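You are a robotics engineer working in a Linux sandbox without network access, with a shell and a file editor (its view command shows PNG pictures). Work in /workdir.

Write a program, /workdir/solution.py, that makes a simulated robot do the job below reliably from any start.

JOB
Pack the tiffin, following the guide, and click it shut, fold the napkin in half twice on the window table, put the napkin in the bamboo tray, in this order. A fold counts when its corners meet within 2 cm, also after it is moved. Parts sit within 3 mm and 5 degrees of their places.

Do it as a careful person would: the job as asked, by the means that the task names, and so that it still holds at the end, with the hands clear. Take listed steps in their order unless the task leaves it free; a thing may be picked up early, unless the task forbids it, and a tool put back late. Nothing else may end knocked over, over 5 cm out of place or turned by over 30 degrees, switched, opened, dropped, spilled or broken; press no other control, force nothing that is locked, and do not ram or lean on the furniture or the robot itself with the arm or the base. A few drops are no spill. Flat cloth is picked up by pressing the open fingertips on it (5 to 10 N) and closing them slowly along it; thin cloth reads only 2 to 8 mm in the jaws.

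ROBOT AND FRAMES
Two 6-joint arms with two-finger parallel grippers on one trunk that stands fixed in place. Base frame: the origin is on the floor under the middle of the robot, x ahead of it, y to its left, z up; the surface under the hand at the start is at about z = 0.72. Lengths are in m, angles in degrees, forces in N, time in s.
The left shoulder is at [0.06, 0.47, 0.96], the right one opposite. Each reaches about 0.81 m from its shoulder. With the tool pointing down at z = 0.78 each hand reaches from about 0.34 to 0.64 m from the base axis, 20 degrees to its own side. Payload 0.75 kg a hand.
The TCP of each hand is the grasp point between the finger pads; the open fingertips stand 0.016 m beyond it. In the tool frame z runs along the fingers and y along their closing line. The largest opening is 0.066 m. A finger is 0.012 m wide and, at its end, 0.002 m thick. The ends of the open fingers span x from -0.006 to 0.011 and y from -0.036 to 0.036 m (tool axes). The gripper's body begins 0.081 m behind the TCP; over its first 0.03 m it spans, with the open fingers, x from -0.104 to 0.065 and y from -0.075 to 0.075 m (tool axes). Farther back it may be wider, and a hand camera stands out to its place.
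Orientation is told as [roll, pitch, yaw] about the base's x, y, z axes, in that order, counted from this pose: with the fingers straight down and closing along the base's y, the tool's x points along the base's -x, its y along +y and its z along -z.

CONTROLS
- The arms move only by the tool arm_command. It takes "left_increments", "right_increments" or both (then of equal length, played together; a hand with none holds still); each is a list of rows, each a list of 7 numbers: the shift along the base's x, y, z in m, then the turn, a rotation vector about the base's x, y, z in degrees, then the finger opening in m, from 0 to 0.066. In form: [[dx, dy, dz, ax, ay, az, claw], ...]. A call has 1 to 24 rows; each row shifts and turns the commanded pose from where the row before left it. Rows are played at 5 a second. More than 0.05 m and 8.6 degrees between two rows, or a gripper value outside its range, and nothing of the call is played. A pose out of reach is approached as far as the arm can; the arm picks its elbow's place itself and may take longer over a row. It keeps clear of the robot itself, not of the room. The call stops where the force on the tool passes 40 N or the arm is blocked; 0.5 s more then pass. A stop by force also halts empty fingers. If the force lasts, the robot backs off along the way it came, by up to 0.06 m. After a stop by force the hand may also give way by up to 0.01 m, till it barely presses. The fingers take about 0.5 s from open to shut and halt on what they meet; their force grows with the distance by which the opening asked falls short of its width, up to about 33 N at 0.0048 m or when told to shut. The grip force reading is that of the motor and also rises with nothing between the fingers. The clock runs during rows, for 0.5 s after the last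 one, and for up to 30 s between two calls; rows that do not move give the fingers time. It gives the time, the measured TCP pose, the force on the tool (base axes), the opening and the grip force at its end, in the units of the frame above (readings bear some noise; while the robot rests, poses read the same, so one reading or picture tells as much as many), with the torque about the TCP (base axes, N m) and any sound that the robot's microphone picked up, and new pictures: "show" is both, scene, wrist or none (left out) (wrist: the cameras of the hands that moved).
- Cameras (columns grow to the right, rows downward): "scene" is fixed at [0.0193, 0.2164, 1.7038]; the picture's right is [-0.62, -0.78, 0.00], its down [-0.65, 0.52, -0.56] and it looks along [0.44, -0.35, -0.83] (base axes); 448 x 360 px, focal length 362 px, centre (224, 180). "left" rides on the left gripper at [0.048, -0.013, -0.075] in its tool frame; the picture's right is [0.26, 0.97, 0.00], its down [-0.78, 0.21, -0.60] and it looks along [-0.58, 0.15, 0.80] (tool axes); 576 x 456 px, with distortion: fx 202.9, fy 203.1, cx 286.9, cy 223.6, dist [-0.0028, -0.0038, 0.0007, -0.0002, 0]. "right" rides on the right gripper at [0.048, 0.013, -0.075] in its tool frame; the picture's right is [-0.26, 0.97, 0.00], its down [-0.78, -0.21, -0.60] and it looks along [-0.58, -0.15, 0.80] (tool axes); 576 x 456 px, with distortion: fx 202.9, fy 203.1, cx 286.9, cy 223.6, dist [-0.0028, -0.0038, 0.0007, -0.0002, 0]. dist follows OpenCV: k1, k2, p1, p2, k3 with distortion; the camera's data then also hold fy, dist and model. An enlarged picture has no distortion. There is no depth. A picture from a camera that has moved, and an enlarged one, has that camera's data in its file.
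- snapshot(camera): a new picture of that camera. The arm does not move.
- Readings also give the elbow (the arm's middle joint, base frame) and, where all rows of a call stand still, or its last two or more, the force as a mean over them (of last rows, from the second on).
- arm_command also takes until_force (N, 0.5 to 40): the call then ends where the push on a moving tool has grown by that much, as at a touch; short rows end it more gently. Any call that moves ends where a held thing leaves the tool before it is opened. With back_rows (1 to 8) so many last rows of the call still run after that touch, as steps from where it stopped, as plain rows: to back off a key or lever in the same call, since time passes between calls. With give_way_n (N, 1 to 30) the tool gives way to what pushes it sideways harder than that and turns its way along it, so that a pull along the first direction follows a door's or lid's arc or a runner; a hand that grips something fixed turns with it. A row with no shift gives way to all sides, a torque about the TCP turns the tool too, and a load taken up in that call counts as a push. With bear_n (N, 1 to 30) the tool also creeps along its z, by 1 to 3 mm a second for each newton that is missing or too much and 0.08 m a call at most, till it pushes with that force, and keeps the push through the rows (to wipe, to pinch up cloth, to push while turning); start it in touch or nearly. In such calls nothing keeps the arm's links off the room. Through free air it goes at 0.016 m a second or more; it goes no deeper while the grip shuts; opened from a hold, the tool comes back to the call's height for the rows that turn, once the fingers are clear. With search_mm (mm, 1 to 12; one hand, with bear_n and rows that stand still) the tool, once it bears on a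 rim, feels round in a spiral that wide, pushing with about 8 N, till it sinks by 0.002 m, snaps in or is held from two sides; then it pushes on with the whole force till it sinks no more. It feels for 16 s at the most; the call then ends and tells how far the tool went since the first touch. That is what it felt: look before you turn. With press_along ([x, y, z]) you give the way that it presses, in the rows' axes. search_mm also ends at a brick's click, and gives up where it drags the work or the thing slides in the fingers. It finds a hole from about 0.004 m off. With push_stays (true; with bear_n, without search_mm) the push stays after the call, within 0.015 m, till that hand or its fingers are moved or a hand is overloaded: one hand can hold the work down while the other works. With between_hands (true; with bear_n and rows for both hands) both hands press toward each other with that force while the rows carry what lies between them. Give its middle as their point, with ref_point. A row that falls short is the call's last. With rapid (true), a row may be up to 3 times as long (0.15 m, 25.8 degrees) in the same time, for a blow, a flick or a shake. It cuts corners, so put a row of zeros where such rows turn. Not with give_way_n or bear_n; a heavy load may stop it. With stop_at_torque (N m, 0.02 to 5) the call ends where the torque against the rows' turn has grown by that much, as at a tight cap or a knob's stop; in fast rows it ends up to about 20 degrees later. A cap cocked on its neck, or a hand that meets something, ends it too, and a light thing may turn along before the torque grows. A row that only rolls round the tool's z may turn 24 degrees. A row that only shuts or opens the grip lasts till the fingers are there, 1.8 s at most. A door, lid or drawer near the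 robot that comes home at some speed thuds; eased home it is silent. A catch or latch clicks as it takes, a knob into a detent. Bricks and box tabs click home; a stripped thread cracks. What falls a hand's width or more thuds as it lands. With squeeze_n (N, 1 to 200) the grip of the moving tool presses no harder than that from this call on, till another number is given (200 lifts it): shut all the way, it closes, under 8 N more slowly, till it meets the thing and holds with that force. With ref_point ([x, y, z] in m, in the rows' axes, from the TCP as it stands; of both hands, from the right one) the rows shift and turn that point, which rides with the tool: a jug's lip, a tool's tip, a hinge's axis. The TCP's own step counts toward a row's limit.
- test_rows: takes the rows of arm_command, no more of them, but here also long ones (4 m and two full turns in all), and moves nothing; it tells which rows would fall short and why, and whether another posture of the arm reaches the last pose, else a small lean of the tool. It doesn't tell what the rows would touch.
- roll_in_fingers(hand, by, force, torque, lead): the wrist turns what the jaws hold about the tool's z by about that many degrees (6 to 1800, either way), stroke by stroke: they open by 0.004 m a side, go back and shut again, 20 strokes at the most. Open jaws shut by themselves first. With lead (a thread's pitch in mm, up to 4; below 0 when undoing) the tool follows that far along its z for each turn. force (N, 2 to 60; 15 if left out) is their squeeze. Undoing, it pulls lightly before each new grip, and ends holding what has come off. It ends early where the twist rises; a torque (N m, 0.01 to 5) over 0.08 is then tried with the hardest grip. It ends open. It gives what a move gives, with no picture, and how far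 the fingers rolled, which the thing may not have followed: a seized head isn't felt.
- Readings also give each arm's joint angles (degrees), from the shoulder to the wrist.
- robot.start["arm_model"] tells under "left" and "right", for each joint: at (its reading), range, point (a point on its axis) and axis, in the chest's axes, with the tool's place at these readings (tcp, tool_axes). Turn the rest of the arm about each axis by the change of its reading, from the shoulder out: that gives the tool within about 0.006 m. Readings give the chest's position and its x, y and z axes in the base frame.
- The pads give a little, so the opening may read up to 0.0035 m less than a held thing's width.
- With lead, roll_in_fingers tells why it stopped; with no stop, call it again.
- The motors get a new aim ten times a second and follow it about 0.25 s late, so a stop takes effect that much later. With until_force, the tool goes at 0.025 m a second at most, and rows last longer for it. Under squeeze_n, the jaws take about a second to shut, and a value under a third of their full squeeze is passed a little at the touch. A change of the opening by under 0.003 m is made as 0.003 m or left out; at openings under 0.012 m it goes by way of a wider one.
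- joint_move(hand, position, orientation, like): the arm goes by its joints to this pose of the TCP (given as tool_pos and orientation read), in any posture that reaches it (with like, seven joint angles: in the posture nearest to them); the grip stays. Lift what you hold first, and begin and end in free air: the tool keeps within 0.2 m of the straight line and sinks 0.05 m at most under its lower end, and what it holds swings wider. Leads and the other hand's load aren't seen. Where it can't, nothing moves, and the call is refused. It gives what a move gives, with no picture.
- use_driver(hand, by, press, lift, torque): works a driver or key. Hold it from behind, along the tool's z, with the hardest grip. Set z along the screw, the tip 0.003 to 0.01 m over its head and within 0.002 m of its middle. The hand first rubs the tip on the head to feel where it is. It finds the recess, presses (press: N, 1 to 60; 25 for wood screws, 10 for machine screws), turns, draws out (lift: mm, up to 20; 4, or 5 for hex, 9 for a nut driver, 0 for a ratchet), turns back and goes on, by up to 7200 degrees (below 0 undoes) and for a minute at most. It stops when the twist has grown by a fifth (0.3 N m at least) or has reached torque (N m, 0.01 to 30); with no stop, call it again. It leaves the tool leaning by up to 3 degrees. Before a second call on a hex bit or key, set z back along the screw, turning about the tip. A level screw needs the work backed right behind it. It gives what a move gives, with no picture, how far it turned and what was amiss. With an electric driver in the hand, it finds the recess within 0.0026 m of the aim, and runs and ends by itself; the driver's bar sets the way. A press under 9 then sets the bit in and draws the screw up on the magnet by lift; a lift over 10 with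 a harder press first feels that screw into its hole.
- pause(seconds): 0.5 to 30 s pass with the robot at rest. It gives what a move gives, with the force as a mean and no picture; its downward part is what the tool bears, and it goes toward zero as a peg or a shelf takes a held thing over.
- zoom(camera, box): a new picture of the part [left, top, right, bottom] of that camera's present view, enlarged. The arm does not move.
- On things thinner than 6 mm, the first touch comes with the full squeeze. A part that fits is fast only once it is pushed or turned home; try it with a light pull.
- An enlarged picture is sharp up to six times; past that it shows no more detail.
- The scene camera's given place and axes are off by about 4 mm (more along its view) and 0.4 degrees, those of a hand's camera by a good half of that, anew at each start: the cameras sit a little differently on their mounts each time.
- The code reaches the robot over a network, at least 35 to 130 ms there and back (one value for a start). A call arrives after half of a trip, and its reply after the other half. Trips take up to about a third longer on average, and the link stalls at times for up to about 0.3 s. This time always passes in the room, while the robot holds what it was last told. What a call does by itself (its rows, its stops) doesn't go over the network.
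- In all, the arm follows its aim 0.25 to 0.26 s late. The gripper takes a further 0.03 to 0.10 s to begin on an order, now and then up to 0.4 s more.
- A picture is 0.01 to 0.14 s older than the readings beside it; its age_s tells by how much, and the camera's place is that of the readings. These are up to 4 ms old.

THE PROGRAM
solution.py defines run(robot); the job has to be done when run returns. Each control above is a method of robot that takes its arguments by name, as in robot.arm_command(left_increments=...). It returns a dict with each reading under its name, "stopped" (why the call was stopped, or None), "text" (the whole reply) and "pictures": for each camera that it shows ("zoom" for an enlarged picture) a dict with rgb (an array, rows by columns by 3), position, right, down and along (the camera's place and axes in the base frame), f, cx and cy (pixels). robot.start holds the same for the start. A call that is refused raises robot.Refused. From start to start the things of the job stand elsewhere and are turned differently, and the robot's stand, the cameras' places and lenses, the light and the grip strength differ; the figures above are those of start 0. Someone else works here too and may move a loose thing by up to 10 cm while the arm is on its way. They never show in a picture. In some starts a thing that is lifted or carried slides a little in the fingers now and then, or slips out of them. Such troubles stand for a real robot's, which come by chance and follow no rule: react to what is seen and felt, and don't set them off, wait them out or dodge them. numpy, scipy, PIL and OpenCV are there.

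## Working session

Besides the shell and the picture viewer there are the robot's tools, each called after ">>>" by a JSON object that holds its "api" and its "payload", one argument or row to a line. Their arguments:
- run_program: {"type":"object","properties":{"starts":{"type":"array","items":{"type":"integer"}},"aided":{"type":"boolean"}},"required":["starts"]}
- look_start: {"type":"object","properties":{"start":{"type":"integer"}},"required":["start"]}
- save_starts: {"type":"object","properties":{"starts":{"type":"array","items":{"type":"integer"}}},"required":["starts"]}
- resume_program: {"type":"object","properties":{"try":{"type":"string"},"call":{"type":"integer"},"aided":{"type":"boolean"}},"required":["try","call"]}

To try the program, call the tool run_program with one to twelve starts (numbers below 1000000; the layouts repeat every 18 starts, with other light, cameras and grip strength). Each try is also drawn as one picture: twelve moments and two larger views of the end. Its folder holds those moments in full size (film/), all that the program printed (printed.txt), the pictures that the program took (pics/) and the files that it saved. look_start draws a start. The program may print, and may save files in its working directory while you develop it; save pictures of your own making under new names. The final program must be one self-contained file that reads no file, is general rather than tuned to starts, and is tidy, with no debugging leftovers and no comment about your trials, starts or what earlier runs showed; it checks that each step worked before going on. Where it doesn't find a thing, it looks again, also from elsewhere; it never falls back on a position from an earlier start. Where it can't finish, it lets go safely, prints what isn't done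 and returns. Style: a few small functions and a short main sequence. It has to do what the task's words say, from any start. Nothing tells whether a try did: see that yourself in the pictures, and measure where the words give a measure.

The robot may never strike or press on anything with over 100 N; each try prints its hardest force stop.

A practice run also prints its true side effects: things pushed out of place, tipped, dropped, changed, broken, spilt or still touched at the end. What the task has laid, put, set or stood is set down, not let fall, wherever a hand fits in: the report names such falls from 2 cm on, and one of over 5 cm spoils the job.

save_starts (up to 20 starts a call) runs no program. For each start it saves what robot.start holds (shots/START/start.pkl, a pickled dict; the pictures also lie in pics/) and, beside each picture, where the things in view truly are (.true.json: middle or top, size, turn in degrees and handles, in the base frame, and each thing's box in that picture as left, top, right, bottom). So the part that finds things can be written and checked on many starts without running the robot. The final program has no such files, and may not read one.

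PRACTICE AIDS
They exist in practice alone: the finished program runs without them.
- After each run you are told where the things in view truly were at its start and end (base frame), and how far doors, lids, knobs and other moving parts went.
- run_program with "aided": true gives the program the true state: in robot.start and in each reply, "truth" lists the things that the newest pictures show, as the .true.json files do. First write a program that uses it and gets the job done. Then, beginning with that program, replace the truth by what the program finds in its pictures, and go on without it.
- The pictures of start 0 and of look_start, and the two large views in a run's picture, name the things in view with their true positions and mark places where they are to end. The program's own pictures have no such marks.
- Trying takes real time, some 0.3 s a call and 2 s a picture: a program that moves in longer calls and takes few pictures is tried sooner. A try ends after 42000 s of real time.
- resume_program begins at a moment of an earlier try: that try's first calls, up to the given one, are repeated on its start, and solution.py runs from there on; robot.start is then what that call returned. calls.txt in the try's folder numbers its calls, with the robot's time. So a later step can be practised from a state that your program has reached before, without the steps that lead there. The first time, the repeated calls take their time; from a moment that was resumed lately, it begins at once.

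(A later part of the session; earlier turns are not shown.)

```bash
cd /workdir && cat src/70_napkin.py
```

```text
# ---------------------------------------------------------------- the napkin

NAPKIN, CHECKS = 0.26, 0.028                   # its side, and the period of its pattern
TABLE_EDGE = 0.22                              # from the board's middle to the table's near edge
PRESS = dict(bear_n=9, press_along=[0, 0, -1])
LIGHT_PRESS = dict(PRESS, bear_n=4)

# The first fold: the opening for the pinch, where the crease is laid, from which way, and the path (way, height, lean).
RIDGE, FIRST_END, FIRST_WAY = 0.035, np.array([0.372, 0.018, TABLE_Z]), np.radians(-160)
BRUSH = ((-0.185, 0.145, 0.25), (-0.18, 0.13, 0.25), (-0.1, 0.105, 0.25), (-0.06, 0.085, 0.25), (-0.02, 0.055, 0.2), (0, 0.014, 0.15))

# The second fold: its way, the hands' leans from each other, and the path that lifts the hem (backward, height, lean).
SECOND_WAY, APART = np.radians(-60), (-0.33, 0.56)
LIFT = ((0, 0.04, 0.1), (0.045, 0.1, 0.4), (0.083, 0.156, 0.7), (0.115, 0.125, 0.7), (0.107, 0.1, 0.6), (0.08, 0.07, 0.25))
STUB, INSET, SPAN = 0.021, 0.013, 0.067        # the left fingertips: from the hem, from the open edge, from the right ones
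DESCENT = ((0, 0.07, 0.25, 0.24), (0.013, 0.038, 0.31, 0.24), (0.017, 0.007, 0.36, 0.14))   # inward, height, lean, lag

# The path that draws the napkin into the tray (from its middle, height, lean).
INTO_TRAY = ((-0.16, 0.18, 0), (-0.15, 0.127, 0), (-0.1, 0.087, 0.1), (-0.06, 0.057, 0.2), (-0.02, 0.037, 0.3),
             (0.025, 0.012, 0.4), (0.04, 0.009, 0.7))

# The rectangle round the napkin. Once folded, its axes point away from the open corner, the first one near these bearings.
Box = namedtuple("Box", "middle sides angle axes")
BEARINGS = (0.0, FIRST_WAY, np.radians(148))


class Cloth:
    """Where some views show the napkin, on a plan round a point."""

    def __init__(self, views, centre, half=0.16, z=TABLE_Z + 0.002):
        self.plan = Plan(centre[:2], half, 0.001)
        votes = sum(self.vote(view, z) for view in views)
        mask = cv2.morphologyEx(np.uint8(votes > 0), cv2.MORPH_OPEN, disc(2))
        _, patches, sizes, _ = cv2.connectedComponentsWithStats(cv2.morphologyEx(mask, cv2.MORPH_CLOSE, disc(4)))
        self.mask = (patches > 0) & (sizes[patches, cv2.CC_STAT_AREA] > 1000)
        self.points = self.plan.xy[self.mask]
        if not len(self.points):
            raise Mishap("the napkin is not in sight")
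        rim = self.mask & (cv2.dilate(np.uint8((votes < 0) & ~self.mask), disc(1)) > 0)
        slope = np.stack(np.gradient(cv2.GaussianBlur(np.float32(self.mask), (0, 0), 3)), -1)
        self.rim, self.outward = self.plan.xy[rim], -unit(slope[rim] + 1e-9)

    def vote(self, view, z):
        """Above 0 for cloth (red checks, and what is not as yellow as wood beside them), below 0 for none."""
        rgb, seen = self.plan.lay(view, view.rgb, z)
        red, green, blue = np.moveaxis(rgb, 2, 0)
        total = rgb.sum(2) + 20
        seen = (seen > 0.5) & (total > 0.3 * np.percentile(total, 95))
        yellow = (green - blue) / total
        checks = cv2.erode(np.uint8(seen & ((red - 2 * green + blue) / total > 0.1)), disc(2))
        if checks.sum() < 50:
            return -1.0 * seen
        near = cv2.dilate(checks, disc(26)) > 0
        pale = np.median(yellow[seen & (cv2.morphologyEx(checks, cv2.MORPH_CLOSE, disc(14)) > 0)])
        wood = np.float32(seen & (yellow > pale + 0.025))
        around = cv2.blur(yellow * wood, (61, 61)) / (cv2.blur(wood, (61, 61)) + 1e-6)
        cloth = near & (yellow < pale + np.maximum(0.025, 0.5 * (around - pale)))
        return seen * np.where(cloth | (checks > 0), 1.0, -0.9)

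    def recentre(self, box):
        """A box's middle, moved so that its sides lie on the edges in sight."""
        middle = box.middle
        for axis, half in zip(box.axes, box.sides / 2):
            facing, along = self.outward @ axis[:2], (self.rim - middle[:2]) @ axis[:2]
            shifts = [np.median(along[sign * facing > 0.9]) - sign * half for sign in (1, -1) if (sign * facing > 0.9).sum() > 25]
            if shifts:                                                # where the checks fade in the glare, an edge is false
                middle = middle + axis * (np.mean(shifts) if np.ptp(shifts) < 0.015 else min(shifts, key=abs))
        return middle

    def box(self, near):
        """The rectangle that fits it, with its first axis near a bearing."""
        angle = near + wrap(np.angle(((self.outward @ [1, 1j]) ** 4).sum()) / 4 - near, np.pi / 2)
        axes = turn(angle * UP).T[:2]
        along = self.points @ axes[:, :2].T
        low, high = np.percentile(along, [5, 95], axis=0)
        return Box(at((low + high) / 2 @ axes, TABLE_Z), (high - low) / 0.9, angle, axes)


def redness(view, point, ahead, steps, across):
    """How red the table looks, and whether it is seen, on a grid of steps ahead of a point and across."""
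    grid = at(point, TABLE_Z + 0.001) + steps[:, None, None] * ahead + across[:, None] * np.cross(UP, ahead)
    pixels = view.project(grid)
    rgb = sample(view.rgb, pixels)
    return rgb @ [1, -2, 1] / (rgb.sum(2) + 20), sample(view.free, pixels) > 0.5


def stripes(view, point, ahead, span):
    """How far a point lies past the beginning of a red stripe, judged from the checks within a span of it."""
    steps, across = np.arange(-span, span, 0.001), np.arange(-0.03, 0.03, 0.001)
    red, seen = redness(view, point, ahead, steps, across)
    phases = 2 * np.pi / CHECKS * np.stack(np.meshgrid(steps, across, indexing="ij"), -1)[seen]
    waves = np.linalg.lstsq(np.c_[np.sin(phases), np.cos(phases), np.ones(len(phases))], red[seen], rcond=None)[0]
    return np.arctan2(waves[2], waves[0]) * CHECKS / (2 * np.pi)


def hem(view, point, outward):
    """How far outward of a point the checks end."""
    steps, across = np.arange(-0.045, 0.045, 0.001), np.arange(-0.021, 0.021, 0.001)
    red, seen = redness(view, point, outward, steps, across)
    red, count = np.minimum(red, 0.12), seen.sum(1, keepdims=True) + 1e-6
    pattern = (np.abs(red - (red * seen).sum(1, keepdims=True) / count) * seen / count).sum(1)
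    clear = count[:, 0] > 26
    last = np.cumsum(clear * np.clip(pattern - 0.018, -0.005, 0.008)).argmax()
    if not 5 < last < len(steps) - 4 or not clear[last - 2:last + 4].all():
        raise Mishap("the napkin's edge is not in sight")
    return steps[last]


def weave(view, point, way):
    """The bearing, near a guess, along which the checks run round a point."""
    steps, ways = np.arange(-0.036, 0.0361, 0.002), way + np.radians(np.arange(-20, 20.1, 0.5))
    red, seen = redness(view, point, heading(0), steps, steps)
    places, red = np.stack(np.meshgrid(steps, steps, indexing="ij"), -1)[seen], np.minimum(red[seen], 0.12)
    strength = sum(np.abs((red - red.mean()) @ np.exp(2j * np.pi / CHECKS * places @ [np.cos(ways + a), np.sin(ways + a)])) for a in (0, np.pi / 2))
    return ways[strength.argmax()]


def find_corner(view, corner, way, end):
    """An open corner near a guess, at the far (1) or near (-1) end of the doubled napkin; and the way that this lies."""
    for _ in range(2):
        way = weave(view, corner - 0.04 * (end * heading(way) + heading(way + np.pi / 2)), way)
        outwards = end * heading(way), heading(way + np.pi / 2)
        for outward, other in (outwards, outwards[::-1]):
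            corner = corner + outward * hem(view, corner - 0.026 * other, outward)
    return corner, way


@cache
def table_edge(arm):
    """A point of the table's free left edge, and its bearing: a line that two views show at the same place."""
    plan, slants, arm.opening = Plan((0.45, 0.32), (0.12, 0.08), 0.001), np.radians(np.arange(-4, 4.1, 0.5)), OPEN
    for x in (0.38, 0.43):
        scores = []
        for y, z in ((0.2, 0.93), (0.28, 0.9)):
            arm.move(*arm.reaching(np.array([x, y, z]), hand_pose(0)))
            view = look(arm)
            layers, seen = plan.lay(view, view.layers, TABLE_Z)
            step = np.minimum(np.linalg.norm(np.gradient(layers, axis=1), axis=2), 0.1) * cv2.erode(seen, disc(2))
            i, j = np.indices(step.shape)
            scores.append([map_coordinates(step, [i, j + slant * (i - len(i) // 2)], order=1).mean(0) for slant in slants])
        score = np.min(scores, 0)
        k, j = np.unravel_index(score.argmax(), score.shape)
        DEBUG("table", plan.xy[len(i) // 2, j], slants[k], score.max() / np.median(score))
        if score.max() > 4 * np.median(score):
            return at(plan.xy[len(i) // 2, j], TABLE_Z), slants[k]
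    raise Trouble("the table's edge is not to be found")


def folds(box):
    """How often the napkin is folded, by its size; None if it lies in no such shape."""
    for count, sides in enumerate(((1, 1), (0.5, 1), (0.5, 0.5))):
        if np.abs(box.sides - NAPKIN * np.array(sides)).max() < 0.03:
            return count


def survey(arm, guess):
    """The napkin's box from two views of one hand, taken over it; and the first view."""
    arm.opening = OPEN
    for elsewhere in ([0.4, -0.05], [0.4, 0.2], [0.55, 0.1], [0.3, 0.05], [0.45, 0.1]):
        views = []
        for yaw in (0.0, -np.pi / 2):
            spot = arm.shoulder + limited(at(guess - 0.03 * heading(yaw) - arm.shoulder, 0), 0.56)
            arm.move(*arm.reaching(at(spot, TABLE_Z + 0.22), hand_pose(yaw)))
            views.append(look(arm))
        centre, guess = guess, at(elsewhere, TABLE_Z)
        with suppress(Mishap):
            cloth = Cloth(views, centre, 0.33)
            box = cloth.box(BEARINGS[folds(cloth.box(FIRST_WAY)) or 0])
            DEBUG("survey", box)
            if gap(box.middle, centre) < 0.08:
                return box, views[0]
            guess = box.middle
    raise Trouble("the napkin is not to be found")


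def hover(poses, box, red):
    """Bring the hands over their poses, and correct these by the edges and the stripes seen from there."""
    for arm, (pos, rot) in poses.items():
        arm.move(*arm.reaching(pos + rot @ TIP + 0.18 * UP, rot))
    settle({arm: arm.reaching(pos + rot @ TIP + 0.09 * UP, rot) for arm, (pos, rot) in poses.items()}, 0.01)
    better = {}
    for arm, (pos, rot) in poses.items():
        view = look(arm)
        shift = Cloth([view], arm.tip, 0.19).recentre(box) - box.middle
        DEBUG("hover", {arm: shift})
        if np.linalg.norm(shift) > 0.025:
            raise Mishap("the napkin has moved")
        better[arm] = pos + shift - red * stripes(view, pos + shift + rot @ TIP, red, 0.042), rot
    return better


def lift_off(arms, height):
    """Take the push off pressing hands and raise them straight up."""
    goals = {arm: arm.pos + height * UP for arm in arms}
    play({arm: [[*0.004 * unit(at(arm.pos - arm.shoulder, 0)) + 0.012 * UP, 0, 0, 0, arm.opening]] for arm in arms})
    for _ in range(16):
        if low := [arm for arm in arms if arm.pos[2] < goals[arm][2] - 0.0015]:
            play({arm: [[*at(0.5 * (goals[arm] - arm.pos), max(0.003, height / 2)), 0, 0, 0, arm.opening]] for arm in low})


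def rock(slopes, push):
    """Turn pressed hands about their fingertips till the lines between these have such slopes; give the slopes and heights."""
    rows = {}
    for arm, slope in slopes.items():
        spin = (slope - arm.rot[2, 1]) * np.cross(arm.rot[:, 1], UP)
        rows[arm] = [[*np.cross(arm.rot @ TIP, spin), *np.degrees(spin), arm.opening]] + [[0] * 6 + [arm.opening]] * 2
    play(rows, **push)
    return np.array([(arm.rot[2, 1], arm.tip[2]) for arm in slopes]).T


def even_out(arms, push, tilt):
    """Rock pressed hands to feel where they stand lowest, on both fingertips, and leave them so or tilted from there."""
    (up, first), (down, second) = [rock(dict.fromkeys(arms, slope), push) for slope in (0.055, -0.055)]
    level = np.clip((up + down) / 2 - (first - second) / [arm.opening + 0.004 for arm in arms], -0.04, 0.04) + tilt
    for _ in range(3):
        if np.abs(rock(dict(zip(arms, level)), push)[0] - level).max() < 0.005:
            break
    DEBUG("level", arms, level)


def press_on(poses, push=PRESS, tilt=0.0):
    """Set the open fingertips on the cloth at these poses and, unless tilt is None, level them."""
    creep = {arm: 0.004 * unit(at(pos - arm.shoulder, 0)) for arm, (pos, _) in poses.items()}
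    for height in (0.03, 0.014):
        settle({arm: (pos - creep[arm] + height * UP, rot) for arm, (pos, rot) in poses.items()}, height / 8)
    play({arm: [[*-creep[arm] / 9, 0, 0, 0, arm.opening]] * 9 for arm in poses}, **push)
    if tilt is not None:
        even_out(poses, push, tilt)


def press_astride(poses, red):
    """Press the fingertips on, evenly on both sides of a middle line where a red stripe begins."""
    for tolerance in (0.003, 0.0035, 0.004, CHECKS):
        press_on(poses)
        misses = {arm: stripes(look(arm), arm.tip, red, 0.042) for arm in poses}
        DEBUG("pressed", misses)
        poses = {arm: (pos - 0.7 * misses[arm] * red, rot) for arm, (pos, rot) in poses.items() if abs(misses[arm]) > tolerance}
        if not poses:
            return
        lift_off(poses, 0.016)


def stroke(openings):
    """Move each hand's pressed fingertips through its openings."""
    play({arm: [[0] * 6 + [width] for width in widths] for arm, widths in openings.items()}, **PRESS)
    for arm, widths in openings.items():
        arm.opening = widths[-1]


def pinch_layer(arms):
    """With the fingertips pressed on, pinch up a single layer."""
    stroke({arm: [*np.arange(arm.opening - 0.004, 0.0105, -0.004), 0, 0, 0] for arm in arms})
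    for _ in range(3):
        if halted := [arm for arm in arms if arm.width > 0.004]:
            DEBUG("shut", arms, [])
            stroke({arm: (0.026, 0.026, 0, 0, 0) for arm in halted})
    DEBUG("shut", arms, [])


def good_ridge(arm, red):
    """Whether a pinch has taken up as much cloth as it should."""
    view = look(arm)
    behind, ahead = (wrap(stripes(view, arm.tip + side * 0.04 * red, red, 0.021) - side * 0.056, CHECKS) for side in (-1, 1))
    DEBUG("gathered", arm, behind, ahead, 0)
    return arm.width > 0.0008 and abs(ahead - behind) < 0.007


def carry(holds, ahead, places, step=0.02):
    """Take what the hands hold through places: each a point for its middle, a turn and a backward lean. Give the last poses.

    holds gives each hand's fingertips and orientation for the middle at the origin and no turn. The hands
    lean, also for their reach, about the held crease, which lies across the bearing `ahead`.
    """
    ways = {arm: [] for arm in holds}
    for point, spin, lean in places:
        for arm, (tip, rot) in holds.items():
            tip, toward = point + turn(spin * UP) @ tip, ahead + spin
            rot = leaning(-lean, toward) @ turn(spin * UP) @ rot
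            ways[arm].append(arm.reaching(tip, rot, toward + np.pi * (heading(toward) @ (tip - arm.shoulder) < 0)))
    sweep(ways, step)
    return {arm: way[-1] for arm, way in ways.items()}


def drape(poses, ahead, end, toward):
    """Lift pinched cloth till it hangs, turn its side `ahead` toward a bearing, brush it along and lay it flat up to `end`."""
< truncated lines 288-311 >
... napkin, and draw and turn it on the table."""
    arm.opening, (pos, rot) = OPEN, pose
    arm.move(pos + 0.07 * UP, rot)
    press_on({arm: pose}, LIGHT_PRESS if spin else PRESS)
    DEBUG("see", "on")
    for _ in range(4):
        rest, twist = at(pos + shift - arm.pos, 0), spin - turn_between(rot, arm.rot)[2]
        count = round(max(np.linalg.norm(rest) / 0.008, abs(twist) / 0.07))
        if count:
            play({arm: [[*rest / count, 0, 0, np.degrees(twist) / count, OPEN]] * count}, **LIGHT_PRESS)
    lift_off([arm], 0.016)
    arm.move(arm.pos + 0.06 * UP)


def line_ends(left, right, box):
    """The hands' poses at both ends of the middle line that runs across the table; None if these are out of easy reach."""
    poses = {}
    for arm, yaw in ((left, box.angle - np.pi / 2), (right, box.angle + np.pi / 2)):
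        poses[arm] = pos, rot = arm.reaching(box.middle - heading(yaw) * (box.sides[1] / 2 - 0.017), hand_pose(yaw, 0.21, yaw), yaw)
        if pos[0] < 0.29 or rot[2, 2] > -0.85 or any(arm.posture(pos + rise * UP, rot, 0.08) is None for rise in (0, 0.1)):
            return None
    return poses


def first_fold(left, right, box, red):
    """Pinch both ends of the middle line, let the halves hang together, and draw them toward the robot."""
    poses, left.opening, right.opening = line_ends(left, right, box), RIDGE, RIDGE
    aims = hover(poses, box, red)
    for _ in range(3):
        press_astride(aims, red)
        pinch_layer(aims)
        aims = {arm: aim for arm, aim in aims.items() if not good_ridge(arm, red)}
        if not aims:
            return drape(poses, box.angle + np.pi, FIRST_END, FIRST_WAY)
        stroke(dict.fromkeys(aims, np.arange(0.012, 0.05, 0.006)))
        lift_off(aims, 0.016)
        for arm in aims:
            arm.grip(RIDGE)
    raise Mishap("the napkin is not in the fingers")


def beside(corner, way, ahead, inward):
    """A point of the doubled napkin: ahead of an open corner along the way that it lies, and inward from its open edge."""
    return at(corner + ahead * heading(way) - inward * heading(way + np.pi / 2), TABLE_Z)


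def overhang(arm, box, near, length):
    """Slide the napkin till its left end stands out so far past the table's edge; give its open corner and its way."""
    edge, slant = table_edge(arm)
    out, way = heading(slant + np.pi / 2), slant - np.radians(87)
    goal = edge + (max(near + 0.15, 0.41) - edge[0]) * heading(slant) + length * out
    corner, lies = box.middle - box.sides / 2 @ box.axes, wrap(box.angle + np.pi / 2)
    for slack, droop in ((-0.002, 0.004), (0.004, 0.007), (0.006, 0.009)):
        spot = beside(corner, lies, 0.045, 0.055)
        shift = beside(goal, way, 0.045, 0.055) - spot
        slide_napkin(arm, tip_pose(spot, hand_pose(lies + np.pi)), shift + slack * np.sign(shift @ out) * out, way - lies)
        arm.move(*tip_pose(goal + 0.075 * UP, hand_pose(slant)))
        corner, lies = find_corner(look(arm), goal, way, -1)
        DEBUG("slid", corner - goal)
        if -droop < (miss := (corner - goal) @ out) < 0.008:          # an end that droops looks shorter than it is
            return corner + max(0, -0.002 - miss) * out, way
    raise Mishap("the napkin does not slide to the table's edge")


def pinch_faces(arm, spot, way):
    """Take all layers that overhang the table by their faces, with the fingertips at spot, and stand the hand up over the table."""
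    def pose(ahead, height, lean=1.45):
        return tip_pose(spot + ahead * heading(way) + height * UP, hand_pose(way + np.pi / 2, lean, way))

    arm.opening = 0.06
    arm.move(*pose(-0.06, 0.07))
    arm.move(*pose(-0.05, 0), within=0.002)
    for ahead in (0, -0.004, -0.008):
        arm.move(*pose(ahead, 0.001), step=0.008, within=0.0015)
        arm.grip(0.012, 6, squeeze_n=200)
        arm.grip(0.0)
        arm.grip(0.0)
        DEBUG("face", arm)
        if 0.0005 < arm.width < 0.01:                                 # what is thicker is the table
            return sweep({arm: [pose(ahead + 0.015 * share, 0.005, 1.45 - 1.15 * share) for share in (0, 0.5, 1)]}, 0.01)
        arm.grip(OPEN, 3)
    arm.move(*pose(-0.05, 0))
    raise Mishap("the napkin's corner is not in the fingers")


def draw_back(left, right, corner, way, goal):
    """Press on the far end and draw the napkin back on to the table, the held corner following."""
    right.opening = 0.04
    pos, rot = right.reaching(beside(corner, way, 0.23, 0.075), hand_pose(way + np.radians(150)))
    right.move(*right.reaching(pos + 0.12 * UP, rot))
    press_on({right: (pos, rot)}, LIGHT_PRESS)
    ends = {right: (beside(goal, SECOND_WAY, 0.23, 0.075), hand_pose(np.pi / 2, 0.1, np.pi / 2)),
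            left: (beside(goal, SECOND_WAY, STUB, INSET), hand_pose(SECOND_WAY + np.pi / 2, 0.25, SECOND_WAY))}
    starts = {arm: (arm.tip, arm.rot) for arm in ends}
    for share in (0.25, 0.5, 0.75, 1, 1):
        rows = {}
        for arm, (tip, rot) in starts.items():
            pos, rot = tip_pose(tip + share * (ends[arm][0] - tip), turn(share * turn_between(rot, ends[arm][1])) @ rot)
            rows[arm] = [[*at(pos - arm.pos, 0) / 6, *np.degrees(turn_between(arm.rot, rot)) / 6, arm.opening]] * 6
        play(rows, **LIGHT_PRESS)
    lift_off([right], 0.016)
    lift_off([left], 0.006)
    right.move(*right.reaching(right.tip + 0.07 * UP, right.rot))


def pinch_edge(arm, rot, edge, inward, depth):
    """Stand an edge up in the jaws: one fingertip holds the cloth this deep inside while the other scoops; tell whether it is held."""
    arm.opening = 0.034
    press_on({arm: tip_pose(edge + (depth - arm.opening / 2) * inward, rot)}, tilt=0.025 * rot[:, 1] @ inward)
    widths = [*np.arange(0.03, 0.0105, -0.004), 0, 0]
    play({arm: [[*0.0025 * inward, 0, 0, 0, width] for width in widths] + [[0] * 7] * 2}, **PRESS)
    arm.opening = 0.0
    lift_off([arm], 0.01)
    DEBUG("raised", arm)
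    return 0.0005 < arm.width < 0.003 or arm.width > 0.006            # between these, the edge has doubled over


def pinch_hem(arm, rot, spot, way):
    """Pinch the hem near this point, found by sight."""
    ahead = heading(way)
    for depth in (0.025, 0.029, 0.037):
        arm.opening = OPEN
        arm.move(*arm.reaching(spot + 0.035 * ahead + 0.06 * UP, rot))
        shift = hem(look(arm), beside(spot, way, 0, -0.014), -ahead)
        DEBUG("end", shift)
        if pinch_edge(arm, rot, spot - shift * ahead, ahead, depth):
            return
        arm.grip(0.03, 3)
        arm.move(arm.pos + 0.03 * UP)
    raise Mishap("the napkin's hem is not in the fingers")


def stretching(arm, tip, rot):
    """This pose, or the nearest one that an outstretched arm reaches: leant as far as the table allows, or else higher."""
    for point in tip + np.arange(0, 0.06, 0.004)[:, None] * UP:
        for lean in np.arange(0, 0.14 + 3 * (point[2] - TABLE_Z), 0.04):
            pose = tip_pose(point, leaning(lean, bearing(tip - arm.shoulder)) @ rot)
            q = arm.posture(*pose, margin=0.06)
            if q is not None and q[2] > 0.7 - lean:
                return pose
    return tip_pose(tip, rot)


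def hem_poses(left, right, tip, way, lean, lag=0.0):
    """Both hands' poses on the taut hem, the left fingertips at tip: leant apart, and backward as far as the reach allows.

    The right hand's pinch takes up more cloth. It stays behind by the angle `lag`, which keeps the open side taut.
    """
    rots = [leaning(-lean, way) @ hand_pose(way + np.pi / 2, side, way + np.pi / 2) for side in APART]
    return {left: left.reaching(tip, rots[0], way),
            right: stretching(right, tip - (SPAN + 0.01) * heading(way - lag + np.pi / 2) + 0.002 * UP, rots[1])}


def lay_over(left, right, way):
    """Lift the held hem, which draws the far end nearer, and lay it on that end; give that corner and the way."""
    start, back, way = left.tip, -heading(way - 0.15), way - 0.08
    poses = [hem_poses(left, right, at(start + length * back, TABLE_Z + height), way, lean) for length, height, lean in LIFT]
    sweep({arm: [both[arm] for both in poses] for arm in (left, right)}, 0.015)
    for inward, height, lean, lag in DESCENT:
        view = look(left)
        points = Cloth([view], left.tip + 0.08 * heading(way), 0.1).points
        far = at(points[(points @ heading(way + np.pi / 4)[:2]).argmax()], TABLE_Z)
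        way = weave(view, beside(far, way, -0.04, 0.04), way) if height > 0.01 else way
        DEBUG("far", far, way)
        spot = beside(far, way, -0.008 - height, inward)              # on this slope the flap neither pleats nor drags
        settle(hem_poses(left, right, spot + height * UP, way, lean, lag), 0.002 + height / 20)
    DEBUG("set", left, way)
    return far, way


def slip_out(arm, way, length=0.038):
    """Open a little and withdraw so far forward, so that the standing hem falls that way."""
    for arm.opening, share, rise in ((0.008, 0.18, 0.006), (0.02, 0.42, 0.01), (0.02, 0.4, 0.012)):
        sweep({arm: [arm.reaching(arm.tip + share * length * heading(way) + rise * UP, arm.rot, way)]}, 0.005)
    arm.move(arm.pos + 0.03 * UP, step=0.01)


def second_fold(left, right, box, near):
    """Take the doubled napkin's left end in both hands and lay it on the other end; give its middle."""
    corner, way = overhang(left, box, near, STUB + 0.004)
    pinch_faces(left, beside(corner, way, STUB, INSET), way)
    draw_back(left, right, corner, way, beside(np.array([max(near + 0.02, 0.295), 0.108, 0]), SECOND_WAY, 0, -NAPKIN / 2))
    way, corner = SECOND_WAY, beside(left.tip, SECOND_WAY, -STUB, -INSET)
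    DEBUG("back", corner, way)
    rots = [hand_pose(way + np.pi / 2, side, way + np.pi / 2) for side in APART]
    left.move(*tip_pose(at(left.tip, TABLE_Z + 0.01), rots[0]), step=0.01)
    pinch_hem(right, rots[1], beside(corner, way, 0, INSET + SPAN), way)
    far, way = lay_over(left, right, way)
    slip_out(right, way, 0.022)
    slip_out(left, way)
    DEBUG("up", left, way)
    right.move(*right.reaching(right.tip + 0.03 * UP + 0.08 * heading(way - 0.5), right.rot))
    DEBUG("folded", far, way)
    return beside(far, way, -NAPKIN / 4, NAPKIN / 4)


def hand_over(left, right):
    """Lift the napkin by the held corner and pass it to the right hand, which takes all four layers beside the left."""
    start, steps = left.tip, ([0, -0.01, 0.04], [-0.02, -0.05, 0.12], [-0.02, -0.08, 0.21])
    sweep({left: [left.reaching(start + step, left.rot) for step in steps]}, 0.015)
    left.move(*tip_pose(np.array([0.4, 0.0, 0.94]), hand_pose(-np.pi / 2, 0.75, -np.pi / 2)), step=0.02, within=0.004)
    (inward, _, down), rot = left.rot.T, left.rot @ turn([0, np.pi / 2, 0])
    right.opening = OPEN
    right.move(*tip_pose(left.tip + 0.013 * down - 0.08 * inward, rot), within=0.003)
    DEBUG("see", "before", right)
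    for depth, least in ((0, 0.0024), (0.01, 0.0005)):
        right.move(*tip_pose(left.tip + (0.013 + depth / 3) * down + depth * inward, rot), step=0.01, within=0.0015)
        right.grip(0.0, 6, squeeze_n=200)
        DEBUG("passed", right)
        if right.width > least:
            left.grip(0.014, 2)
            left.move(left.pos - 0.06 * down, step=0.01)
            return park(left)
        right.grip(0.04, 2)
    raise Mishap("the napkin is not in the right hand")


def put_napkin(bench, tray):
    """Draw the hanging napkin over the tray's right rim, lay it flat inside and let go."""
    arm = bench.arm

    def pose(along, height, lean):
        return tip_pose(at(tray.pos + along * heading(way) + 0.022 * heading(way + np.pi / 2), TRAY_FLOOR + height), hand_pose(way - np.pi / 2, -lean, way))

    way = np.pi / 2
    for _ in range(3):
        place = tray.pos
        arm.move(*pose(0, 0.19, 0), step=0.02)
        if bench.confirm(tray, look(arm)) and gap(place, tray.pos) < 0.03:
            break
    DEBUG("entry", tray)
    way = wrap(tray.yaw, np.pi / 2) + np.pi / 2
    sweep({arm: [pose(*place) for place in INTO_TRAY]}, 0.012)
    settle({arm: pose(*INTO_TRAY[-1])}, 0.003)
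    DEBUG("laid", way)
    slip_out(arm, way)
    arm.move(arm.pos + 0.07 * UP)
    DEBUG("stowed", way)


def start_over(left, right, mishap):
    print(f"napkin: {mishap}; trying again")
    DEBUG("mishap", mishap)
    retire(right)
    retire(left)


def fold_napkin(left, right, near):
    """Fold the napkin twice, going by how it is seen to lie; give its box."""
    box, view = survey(left, np.array([near + 0.2, 0.1, TABLE_Z]))
    for _ in range(8):
        guess = box.middle
        if folds(box) is None:
            raise Trouble("the napkin is crumpled")
        if folds(box) == 2:
            return box
        try:
            if folds(box) == 1:
                guess = second_fold(left, right, box, near)
            elif line_ends(left, right, box):
                first_fold(left, right, box, box.axes[0] * np.sign(CHECKS / 4 - abs(stripes(view, box.middle, box.axes[0], 0.1))))
                guess = FIRST_END - 0.06 * heading(FIRST_WAY)
            else:
                guess = np.array([max(0.39, near + 0.16), 0.08, TABLE_Z])
                shift = guess - box.middle
                slide_napkin(left, left.reaching(box.middle + 0.07 * unit(shift), hand_pose(wrap(bearing(shift), np.pi))), shift)
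        except Mishap as mishap:
            start_over(left, right, mishap)
        park(right)
        box, view = survey(left, guess)
    raise Trouble("the napkin does not let itself be folded")


def fetch_napkin(left, right, box, near):
    """Take the folded napkin by its four corners at the table's edge, and pass it to the right hand."""
    for _ in range(3):
        guess = box.middle
        try:
            corner, way = overhang(left, box, near, STUB + 0.007)
            guess = beside(corner, way, NAPKIN / 4, NAPKIN / 4)
            pinch_faces(left, beside(corner, way, STUB + 0.003, 0.027), way)
            return hand_over(left, right)
        except Mishap as mishap:
            start_over(left, right, mishap)
        box, _ = survey(left, guess)
        if folds(box) != 2:
            break
    raise Trouble("the folded napkin cannot be taken")


def stow_napkin(bench):
    """Lay the held napkin in the tray, and see that it lies folded and well inside."""
    arm, (tray,) = bench.arm, bench.all("tray")
    put_napkin(bench, tray)
    for _ in range(3):
        view = look_down(bench, tray.pos, TRAY_FLOOR + 0.17)
        bench.confirm(tray, view)
        box = Cloth([view], tray.pos, 0.11, TRAY_FLOOR + 0.004).box(tray.yaw)
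        shift = at(tray.pos - box.middle, 0)
        DEBUG("in tray", box, shift)
        if folds(box) != 2:
            break
        if np.abs(box.axes @ shift).max() < 0.025:
            return
        slide_napkin(arm, arm.reaching(at(box.middle + 0.03 * unit(shift), TRAY_FLOOR), arm.rot), shift)
    raise Trouble("the napkin does not lie folded in the tray")
```

```bash
cd /workdir && python3 - <<'EOF'
import cv2,numpy as np,glob
f='runs/181_start220/'
ims=[cv2.resize(cv2.imread(f+'pics/%s.png'%n),(500,396)) for n in ['659_left','677_left','680_left','697_left','726_right','739_right']]
cv2.imwrite('a.png',np.vstack([np.hstack(ims[:3]),np.hstack(ims[3:])]))
EOF
sed -n 676,745p runs/181_start220/calls.txt | awk '{printf "%s:%s%s ", $1,$2,($4=="snapshot"?"S":"")}'; tail -3 runs/181_start220/calls.txt; ls runs/181_start220/film
```

```text
676:883.1 677:884.1 678:885.5 679:886.9 680:888.3 681:889.5 682:890.7 683:894.1 684:895.3 685:895.4S 686:896.2 687:897.0 688:899.6 686 896.2 s arm_command
687 897.0 s arm_command
688 899.6 s arm_command
00_0s.png
01_40s.png
02_77s.png
03_112s.png
04_161s.png
05_227s.png
06_281s.png
07_386s.png
08_530s.png
09_668s.png
10_781s.png
11_900s.png
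```

View /workdir/a.png

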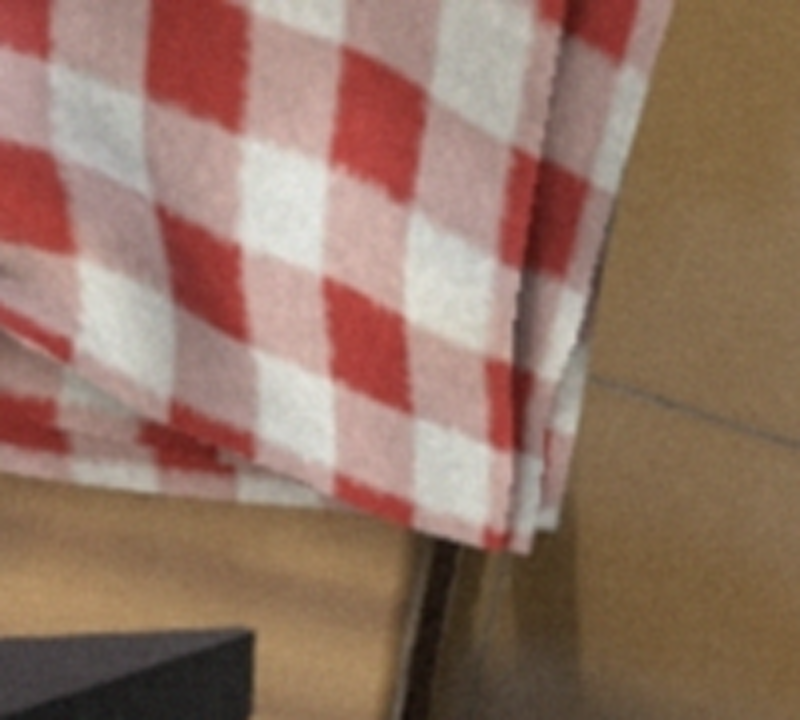

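```bash
cd /workdir; grep snapshot runs/181_start220/calls.txt | tail -7; cat t61.py 2>/dev/null | head -30; sed -n '/def dbg/,$p' t_h.py; sed -n 286,313p src/70_napkin.py; python3 - <<'EOF'
import cv2,numpy as np
im=cv2.imread('/workdir/runs/181_start220/pics/697_left.png')[0:180,150:350]
cv2.imwrite('/workdir/a.png',cv2.resize(im,None,fx=4,fy=4,interpolation=cv2.INTER_CUBIC))
EOF
```

```text
606 751.6 s snapshot
608 753.0 s snapshot
626 777.5 s snapshot
628 781.1 s snapshot
645 807.7 s snapshot
672 871.8 s snapshot
685 895.4 s snapshot
def run(robot):
    d=resumed(robot,open('/workdir/from.txt').read().strip()); L,R=d.L,d.R; d.stage=3
    try:
        bench=Bench(R,d.board); bench.things=[d.thing(d.true('bamboo tray')[0])]
        view=d.look(L); globals()['overhang']=lambda *a:find_corner(view,at(L.tip,TABLE_Z),D(-87),-1)
        stow_napkin(L,bench,None,0)
    except Trouble as e: print('TROUBLE',e)
    def dbg(tag,*a):
        if DRY:
            if tag in('face','back','far','set','up','folded','mishap','passed','laid','stowed'): print(tag,*['%s %s q%s l%d'%(A.side[0],m(A.tip),np.degrees(A.q).round().astype(int),np.degrees(np.arccos(-A.rot[2,2]))) for A in (L,R)],a if tag=='mishap' else '')
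            return
        if tag=='survey': return p('box',*([m(a[0].middle[:2]),round(np.degrees(a[0].angle))] if d.stage!=2 else []),m(a[0].sides))
        if tag=='hover': return np.linalg.norm(list(a[0].values()))>.008 and p('hov',m([v[:2] for v in a[0].values()]))
        if tag=='pressed': return p(''.join('%s%+.0f'%(A.side[0],v*1e3) for A,v in a[0].items()))
        if tag=='shut': return p('w',*['%.1f'%(A.width*1e3) for A in a[0]])
        if tag=='level': return 0 and p('~'+''.join('%s%+.1f/%+.1f'%(A.side[0],np.degrees(v),np.degrees(A.rot[2,1]-v)) for A,v in zip(*a)))
        if tag=='gathered': return p('<%s%+.0f,%.0f,n%d>'%(a[0].side[0],(a[1]+a[2])/2*1e3,(.032+a[2]-a[1])*1e3,a[3]))
        if tag=='see': return (cam(a[1],a[0]),p(a[0],'M%d'%mx())) if len(a)>1 else None
        if tag=='hang': d.look(L); c=corners(d); return p('hang',m([c[1,2]-c[2,2],c[0,2]-c[3,2]]))
        if tag=='table': return p('table',m(a[0][1]),'%.1f %.0f'%(np.degrees(a[1]),a[2]))
        if tag=='slid': return p('slid',m(a[0][:2]))
        if tag=='face': cam(L,tag); c=corners(d); return p('face %.1f'%(L.width*1e3),'M%d'%mx() if d.stage>2 else m([(L.tip-mine(d,u))@L.rot[:,2] for u in c if gap(u,L.tip)<.08]))
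        if tag=='passed': cam(R,tag); return p('passed %.1f'%(R.width*1e3),'M%d'%mx())
        if tag=='laid': cam(R,tag); return p('laid M%d'%mx())
        if tag=='stowed': d.look(R); pic('tray',.16); return print('TRAY',four(a[0]),'MAX',mx(),m((np.array(d.true('napkin')[0]['centre'])-d.true('bamboo tray')[0]['centre'])),d.true('napkin')[0]['lies_open'],'t=%.0f'%R.reply['t'])
        if tag=='in tray': return print('in tray',m(a[0].sides),m(a[1][:2]))
        if tag=='back': return p('back',pairs(a[1]))
        if tag=='drawn': return p('d%+.0f'%(a[0]*1e3))
        if tag=='end': return p('end',m(a[0]))
        if tag=='far': c=corners(d); d.k=c[:,2].argsort()[:2]; d.c=c[d.k].mean(0); return p('far',m(a[0][:2]),round(np.degrees(a[1])),'d%.0f'%((a[0]-L.tip)@heading(a[1])*1e3))
        if tag=='set': cam(L,tag); return p('moved',m((corners(d)[d.k].mean(0)-d.c)[:2]),'b%.0f'%np.degrees(-L.rot[:,2]@heading(a[1])),'set',four(a[1]))
        if tag=='up': a[0] is L and cam(L,tag); return a[0] is L and p('up',four(a[1]))
        if tag=='folded': d.stage=3; cam(L,tag); return print('\n  F2',four(a[1]),'MAX',mx())
        if tag=='raised': cam(R,tag); return p('w%.1f'%(R.width*1e3),*([four(np.pi/2)] if d.stage==3 else []))
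        if tag=='entry':
            t=mine(d,d.true('bamboo tray')[0]['centre']); return p('tray',m((t-a[0].pos)[:2]),'%.2f'%a[0].support)
        if tag=='mishap':
            pic(tag,.2); d.mishaps=getattr(d,'mishaps',0)+1
            if d.mishaps>globals().get('RETRIES',0): raise Trouble('stop')
            return
        if tag=='left':
            d.look(R if d.stage==3 else L)
            if d.stage==1: pic('fold1',.18); print('\n  F1',pairs(a[0]+np.pi/2))
            d.stage+=1
    d.cam=cam
    def look(arm): return d.look(arm)
    globals().update(DEBUG=dbg,look=look)
    if DRY:
        y=float(os.environ.get('YAW',0)); bx=lambda p,s,a:Box(p,np.array(s),a,turn(a*UP).T[:2]); d.boxes=[bx(P(*eval(os.environ.get('AT','.4,.07')),.72),(.26,.26),y),bx(P(.417,.01,.72),(.13,.26),FIRST_WAY+y/3),bx(P(.365,.195,.72),(.13,.13),D(125)),bx(P(.36,-.32,.72),(.13,.13),0),bx(P(.36,-.28,.72),(.13,.13),0)]
        class Fake:
            def __init__(s,*a): s.points=np.array([[.438,.17]])
            def box(s,n): return d.boxes[0]
            def recentre(s,b): return b.middle
        def srv(arm,guess,inner=survey):
            b=d.boxes[0]; print('survey',m(guess),m(b.middle)); r=inner(arm,b.middle); d.boxes.pop(0); return r
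        globals().update(survey=srv,Cloth=Fake,stripes=lambda *a:0,good_ridge=lambda *a:True,hem=lambda *a:0,weave=lambda v,p,w:w,table_edge=lambda arm:(arm.move(*arm.reaching(P(.38,.28,.9),hand_pose(0))),(P(.45,float(os.environ.get('Y',.3)),TABLE_Z),0))[1])
def resumed(robot,folder):
    import glob
    VAR=eval(open('/workdir/var.txt').read()); k=int(open('/workdir/k.txt').read()); open('/workdir/k.txt','w').write(str(k+1)); V=VAR[k%len(VAR)]; globals().update(V)
    r=robot.snapshot(camera='scene'); f='/workdir/runs/%s/state.pkl'%globals().get('FROM',folder)
    d=Dev(robot,f); d.note(r); hooks(d)
    for A in (d.L,d.R): A.opening=A.width*(A.width>.005)
    return d
def drape(poses, ahead, end, toward):
    """Lift pinched cloth till it hangs, turn its side `ahead` toward a bearing, brush it along and lay it flat up to `end`."""
    start, spin = at(np.mean([arm.tip for arm in poses], 0), TABLE_Z), wrap(toward - ahead)
    holds = {arm: (at(arm.tip - start + 0.002 * unit(at(arm.tip - start, 0)), 0), rot) for arm, (_, rot) in poses.items()}
    (begin, _, lean), *slope = [(end + way * heading(toward) + height * UP, spin, lean) for way, height, lean in BRUSH]
    settle(carry(holds, ahead, [(start + 0.03 * UP, 0, 0)]), 0.003)
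    DEBUG("lifted", holds)
    carry(holds, ahead, [(at(start + (begin - start) * k, begin[2]), spin * k, lean * k) for k in (0, 0.25, 0.5, 0.75, 1, 1, 1)])
    DEBUG("hang", toward)
    settle(carry(holds, ahead, slope, 0.012), 0.004)
    DEBUG("down", toward)
    let_go(poses, toward)
    DEBUG("left", toward)


def let_go(arms, toward):
    """Open the fingers a little, and tip the ridge over forward on the way up."""
    for arm in arms:
        arm.opening = 0.02
    play({arm: [[0] * 6 + [w] for w in (0.012, 0.02)] for arm in arms})
    sweep({arm: [arm.reaching(arm.tip + way * heading(toward) + rise * away(arm.rot), arm.rot) for way, rise in ((0.02, 0.02), (0.025, 0.08))]
           for arm in arms}, 0.01)


def slide_napkin(arm, pose, shift, spin=0.0):
    """Press the open fingertips on the napkin, and draw and turn it on the table."""
    arm.opening, (pos, rot) = OPEN, pose
    arm.move(pos + 0.07 * UP, rot)
```

View /workdir/a.png

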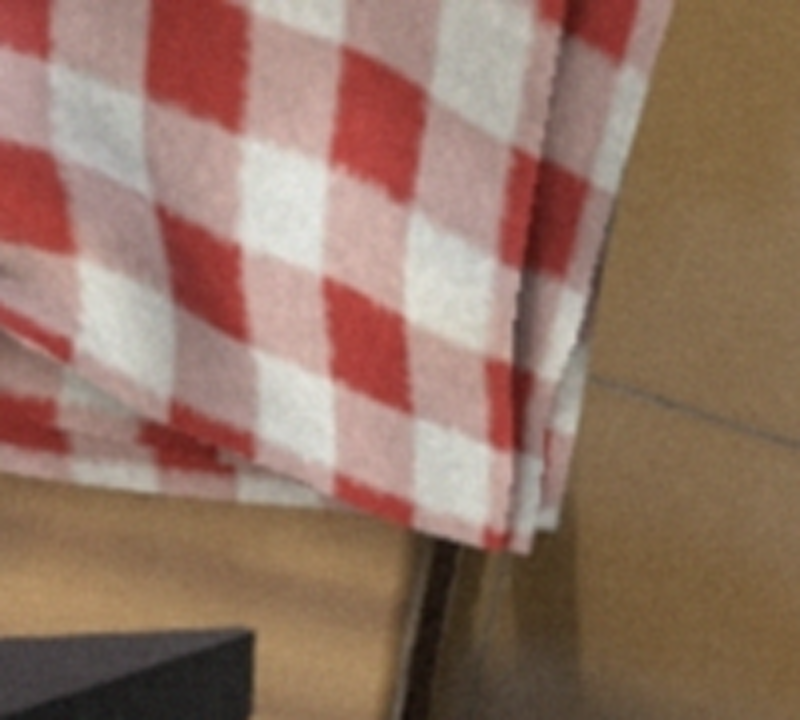

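```bash
cd /workdir && cat src/55_survey.py; ls runs/181_start220/pics | grep png | sort -n | tail -34 | tr '\n' ' '; cat var.txt; cat t55.py; cat t70.py
```

```text
# ---------------------------------------------------------------- looking round

# Per view: its place from the board's middle, its height, the hand's turn and lean in degrees, the opening.
BOARD_VIEWS = [(0.02, 0.17, 0.98, 0, -15, 0.066), (0.02, -0.12, 0.98, 0, -15, 0.04), (-0.03, -0.12, 0.93, -70, 0, 0.066),
               (-0.03, -0.02, 0.93, -100, 0, 0.04), (-0.05, 0.05, 0.93, 80, 0, 0.066), (0.02, 0.2, 0.92, 20, 0, 0.04)]
MORE_VIEWS = [(0.08, 0.3, 0.94, 30, 10, 0.066), (0.0, 0.3, 0.94, -40, 0, 0.066), (0.1, 0.05, 0.94, 0, 0, 0.066),
              (-0.08, 0.05, 0.94, 0, 0, 0.066), (0.03, -0.25, 0.94, -20, 0, 0.066)]


def survey_board(arm, board, places=BOARD_VIEWS):
    views = []
    for x, y, z, yaw, lean, arm.opening in places:
        rot = hand_pose(*np.radians([yaw, lean, yaw]))
        arm.move(*arm.reaching(at(board[:2] + [x, y], z) + rot @ TIP, rot))
        views.append(look(arm))
    return views


def locate_board(arm):
    """Find the board and calibrate the arm on it; give its place and the views."""
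    board = find_board([View(arm.robot.snapshot(camera="scene")["pictures"]["scene"])])
    if board is None:
        board = find_board(survey_board(arm, arm.shoulder, [(0.35, 0.0, 1.05, 0, 0, OPEN)]))
    for _ in range(3):
        if board is not None:
            views = survey_board(arm, board)
            fitted, board = calibrate(views, board), find_board(views)
            if board is not None and gap(board, fitted) < 0.03:
                return fitted, views
    raise Trouble("the board is not to be found")


def take_stock(arm):
    """Find the board and all things there; give also the views."""
    board, views = locate_board(arm)
    bench = Bench(arm, board)
    for places in ([], MORE_VIEWS):
        more, bench.things = survey_board(arm, bench.board, places), []
        for kind, shape in SHAPES.items():
            bench.things += bench.search(kind, views + more, bench.board[:2] + [0.02, 0.05], (0.29, 0.45), bench.things)[:shape.count]
        missing = [kind for kind, shape in SHAPES.items() if len(bench.all(kind)) < shape.count]
        if not missing:
            return bench, views
    raise Trouble(f"not all is to be found: {', '.join(missing)}")


def park(arm):
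    """Take a hand up and out of the other's way."""
    side, arm.opening = np.sign(arm.shoulder[1]), OPEN
    if arm.tip[2] < 0.92:
        arm.move(*arm.reaching(at(arm.tip, 0.93), arm.rot))
    arm.move(*arm.reaching(np.array([0.31, 0.33 * side, 0.95]), hand_pose(0.5 * side)))


def retire(arm):
    """Let go of anything still held just over the table, and park."""
    try:
        if arm.opening < 0.005 and 0.0005 < arm.width:
            arm.robot.arm_command(**{f"{arm.side}_increments": [[0, 0, -0.02, 0, 0, 0, 0]] * 16}, until_force=12)
            arm.read(arm.robot.pause(seconds=0.5))
            arm.grip(min(arm.width + 0.015, OPEN), 3)
            lift_off([arm], 0.016)
        park(arm)
    except (Trouble, arm.robot.Refused) as trouble:
        print(f"The {arm.side} hand is not parked ({trouble})")


# Per view: its place, the hand's turn and lean in degrees, the opening.
TABLE_VIEWS = {"right": [(0.36, 0.0, 0.9, -90, 0, 0.066), (0.36, 0.04, 0.92, 40, 0, 0.066)],
               "left": [(0.36, 0.02, 0.96, -90, 0, 0.066), (0.45, 0.06, 0.9, -120, 0, 0.04), (0.33, -0.06, 0.92, -50, 15, 0.066),
                        (0.33, 0.08, 0.95, 0, 0, 0.04), (0.38, 0.12, 0.86, 70, 0, 0.066)]}


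def calibrate_both(left, bench, views):
    """Calibrate the arms together, on the board and on the napkin's checks."""
    for arm in (bench.arm, left):
        views = views + survey_board(arm, np.zeros(3), TABLE_VIEWS[arm.side])
        park(arm)
    bench.board = calibrate(views, bench.board)
457_right.png 463_right.png 475_right.png 477_right.png 493_right.png 503_right.png 505_right.png 510_left.png 512_left.png 514_left.png 516_left.png 518_left.png 523_left.png 525_left.png 529_left.png 530_right.png 542_left.png 543_right.png 545_left.png 546_right.png 559_left.png 561_left.png 564_left.png 566_left.png 587_left.png 631_right.png 654_left.png 657_left.png 659_left.png 677_left.png 680_left.png 697_left.png 726_right.png 739_right.png [{}]
def run(robot):
    d=Dev(robot); L,R=d.L,d.R; hooks(d)
    try:
        park(L)
        if DRY: park(R); near=float(os.environ.get('NEAR',.21)); bench=Bench(R,P(near+.22,-.47,0)); bench.things=[Thing('tray',P(*eval(os.environ.get('TRAY','.36,-.28')),.749),0)]; globals().update(inspect=lambda b,t:look_down(b,t.pos,.8))
        else:
            bench,views=take_stock(R); calibrate_both(L,bench,views); d.board=bench.board; near=bench.board[0]-TABLE_EDGE; print('near %.3f'%near,end=' ')
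        fetch_napkin(L,R,fold_napkin(L,R,near),near); stow_napkin(bench)
        for A in (L,R): retire(A)
    except Trouble as e: print('TROUBLE',e)
    finally: d.save()
def run(robot):
    d=Dev(robot); L,R=d.L,d.R; tif_hooks(d); inner=DEBUG
    def quiet(tag,*a):
        if tag=='confirm' and (a[1].support<.22 or gap(a[0].pos,a[1].pos)>.008) or tag=='press': inner(tag,*a)
        if tag=='gripped': print(a[0].thing.kind[:2],end=' ')
        if tag=='over' and not a[0].thing.small: inner(tag,*a)
    globals().update(DEBUG=quiet,RETRIES=1)
    try:
        park(L); bench,views=take_stock(R); d.board=bench.board
        pack_tiffin(bench); calibrate_both(L,bench,views); d.board=bench.board; near=bench.board[0]-TABLE_EDGE
        print('\nTIFFIN t=%.0f'%L.reply['t'],report(d)); d.log=[]; hooks(d)
        fetch_napkin(L,R,fold_napkin(L,R,near),near); stow_napkin(bench)
    except Trouble as e: print('TROUBLE',e)
    finally: d.save()
    for A in (L,R): retire(A)
```

```bash
cd /workdir && python3 - <<'EOF'
s=open('src/20_arm.py').read()
s=s.replace("q[4] > 0.15 else None","q[4] > 0.09 else None")
open('src/20_arm.py','w').write(s)
s=open('src/60_tiffin.py').read()
s=s.replace("bench.arm.posture(*step, 0.02) is not None for step in way","bench.arm.posture(*step, 0.01) is not None for step in way")
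s=s.replace("""    yaws = thing.yaw + np.arange(0, 2 * np.pi, np.pi if thing.kind == "roti" else np.pi / 10)
""","""    yaws = thing.yaw + np.arange(2) * np.pi if thing.kind == "roti" else bearing(thing.pos - arm.shoulder) + np.arange(20) * np.pi / 10
""")
open('src/60_tiffin.py','w').write(s)
s=open('src/20_arm.py').read()
s=s.replace("q = self.posture(pos, rot, 0.02)\n        return (pos, rot) if","q = self.posture(pos, rot, 0.0)\n        return (pos, rot) if")
open('src/20_arm.py','w').write(s)
EOF
./build.sh; cat > mkstate.py <<'EOF'
from off import *
import off,sys
off.DEBUG=lambda *a:None
folder='runs/'+sys.argv[1]; B,V=final_bench(folder); R=B.arm
num=lambda f:int(f.split('/')[-1].split('_')[0])
Ls=sorted(map(num,glob.glob(folder+'/pics/*_left.json'))); Rs=sorted(map(num,glob.glob(folder+'/pics/*_right.json')))
k=sum(r<Ls[1] for r in Rs); _,V2=final_views(folder,slice(k-2,k),'right',R)
off.BOARD_VIEWS=TABLE_VIEWS['left']; src=open('off.py').read(); exec(src[src.index('def final_views'):src.index('def final_bench')].replace("0<k<7 and side=='right'","0<k<6"),off.__dict__)
L,V3=off.final_views(folder,slice(1,6),'left')
board=calibrate(V+V2+V3,B.board); print(board,np.degrees([R.offsets,L.offsets]).round(1))
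s0=pickle.load(open('shots/%d/start.pkl'%(int(folder.split('start')[1])%18),'rb'))
T=json.load(open(glob.glob('shots/%d/pics/*scene.true.json'%(int(folder.split('start')[1])%18))[0])); T=T if isinstance(T,list) else [v for v in T.values() if isinstance(v,list)][0]
pickle.dump(dict(model=s0['arm_model'],T=T,board=board,R=(R.offsets,R.mount),L=(L.offsets,L.mount),log=[],opening=OPEN),open(folder+'/state.pkl','wb'))
EOF
OMP_NUM_THREADS=1 python3 mkstate.py 181_start220
cat > t77.py <<'EOF'
def run(robot):
    d=resumed(robot,open('/workdir/from.txt').read().strip()); L,R=d.L,d.R; d.stage=3
    goal=at(L.tip,TABLE_Z); slant=bearing(-L.rot[:,0]); way=slant-D(87); out=heading(slant+np.pi/2)
    corner,lies=find_corner(d.look(L),goal,way,-1); miss=(corner-goal)@out; corner=corner+max(0,-.002-miss)*out
    edge=goal-(STUB+.007)*out; rel=lambda:str(mm([mine(d,c)-edge for c in corners(d)])).replace(' ','')
    print('miss',mm(miss),'corner',mm(corner-edge),rel())
    R.move(*tip_pose(P(.3,-.1,.93),hand_pose(1.2)))
    inner=robot.arm_command; S={'on':1,'last':None}
    def logged(**o):
        r=inner(**o); L.read(r)
        if S['on'] and L.tip[2]<.74 and (key:=mm((L.tip-edge)[1]/4)+100*mm(L.width/4))!=S['last']:
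            S['last']=key; d.cam(L,'%d'%len(d.ims)); print(len(d.ims)-1,mm(L.tip-edge),mm(L.width),rel())
        return r
    robot.arm_command=logged
    pinch_faces(L,beside(corner,way,STUB+.003,.027),way)
EOF
echo 181_start220 > from.txt; cat t_common.py t_h.py t_tif.py t77.py > t.py; ./build.sh t.py
```

```text
[ 0.437 -0.457  0.01 ] [[-0.4  0.1 -0.3  1.7 -0.6  1.4]
 [-0.8 -0.1  0.5  0.6 -0.2  2.2]]
```

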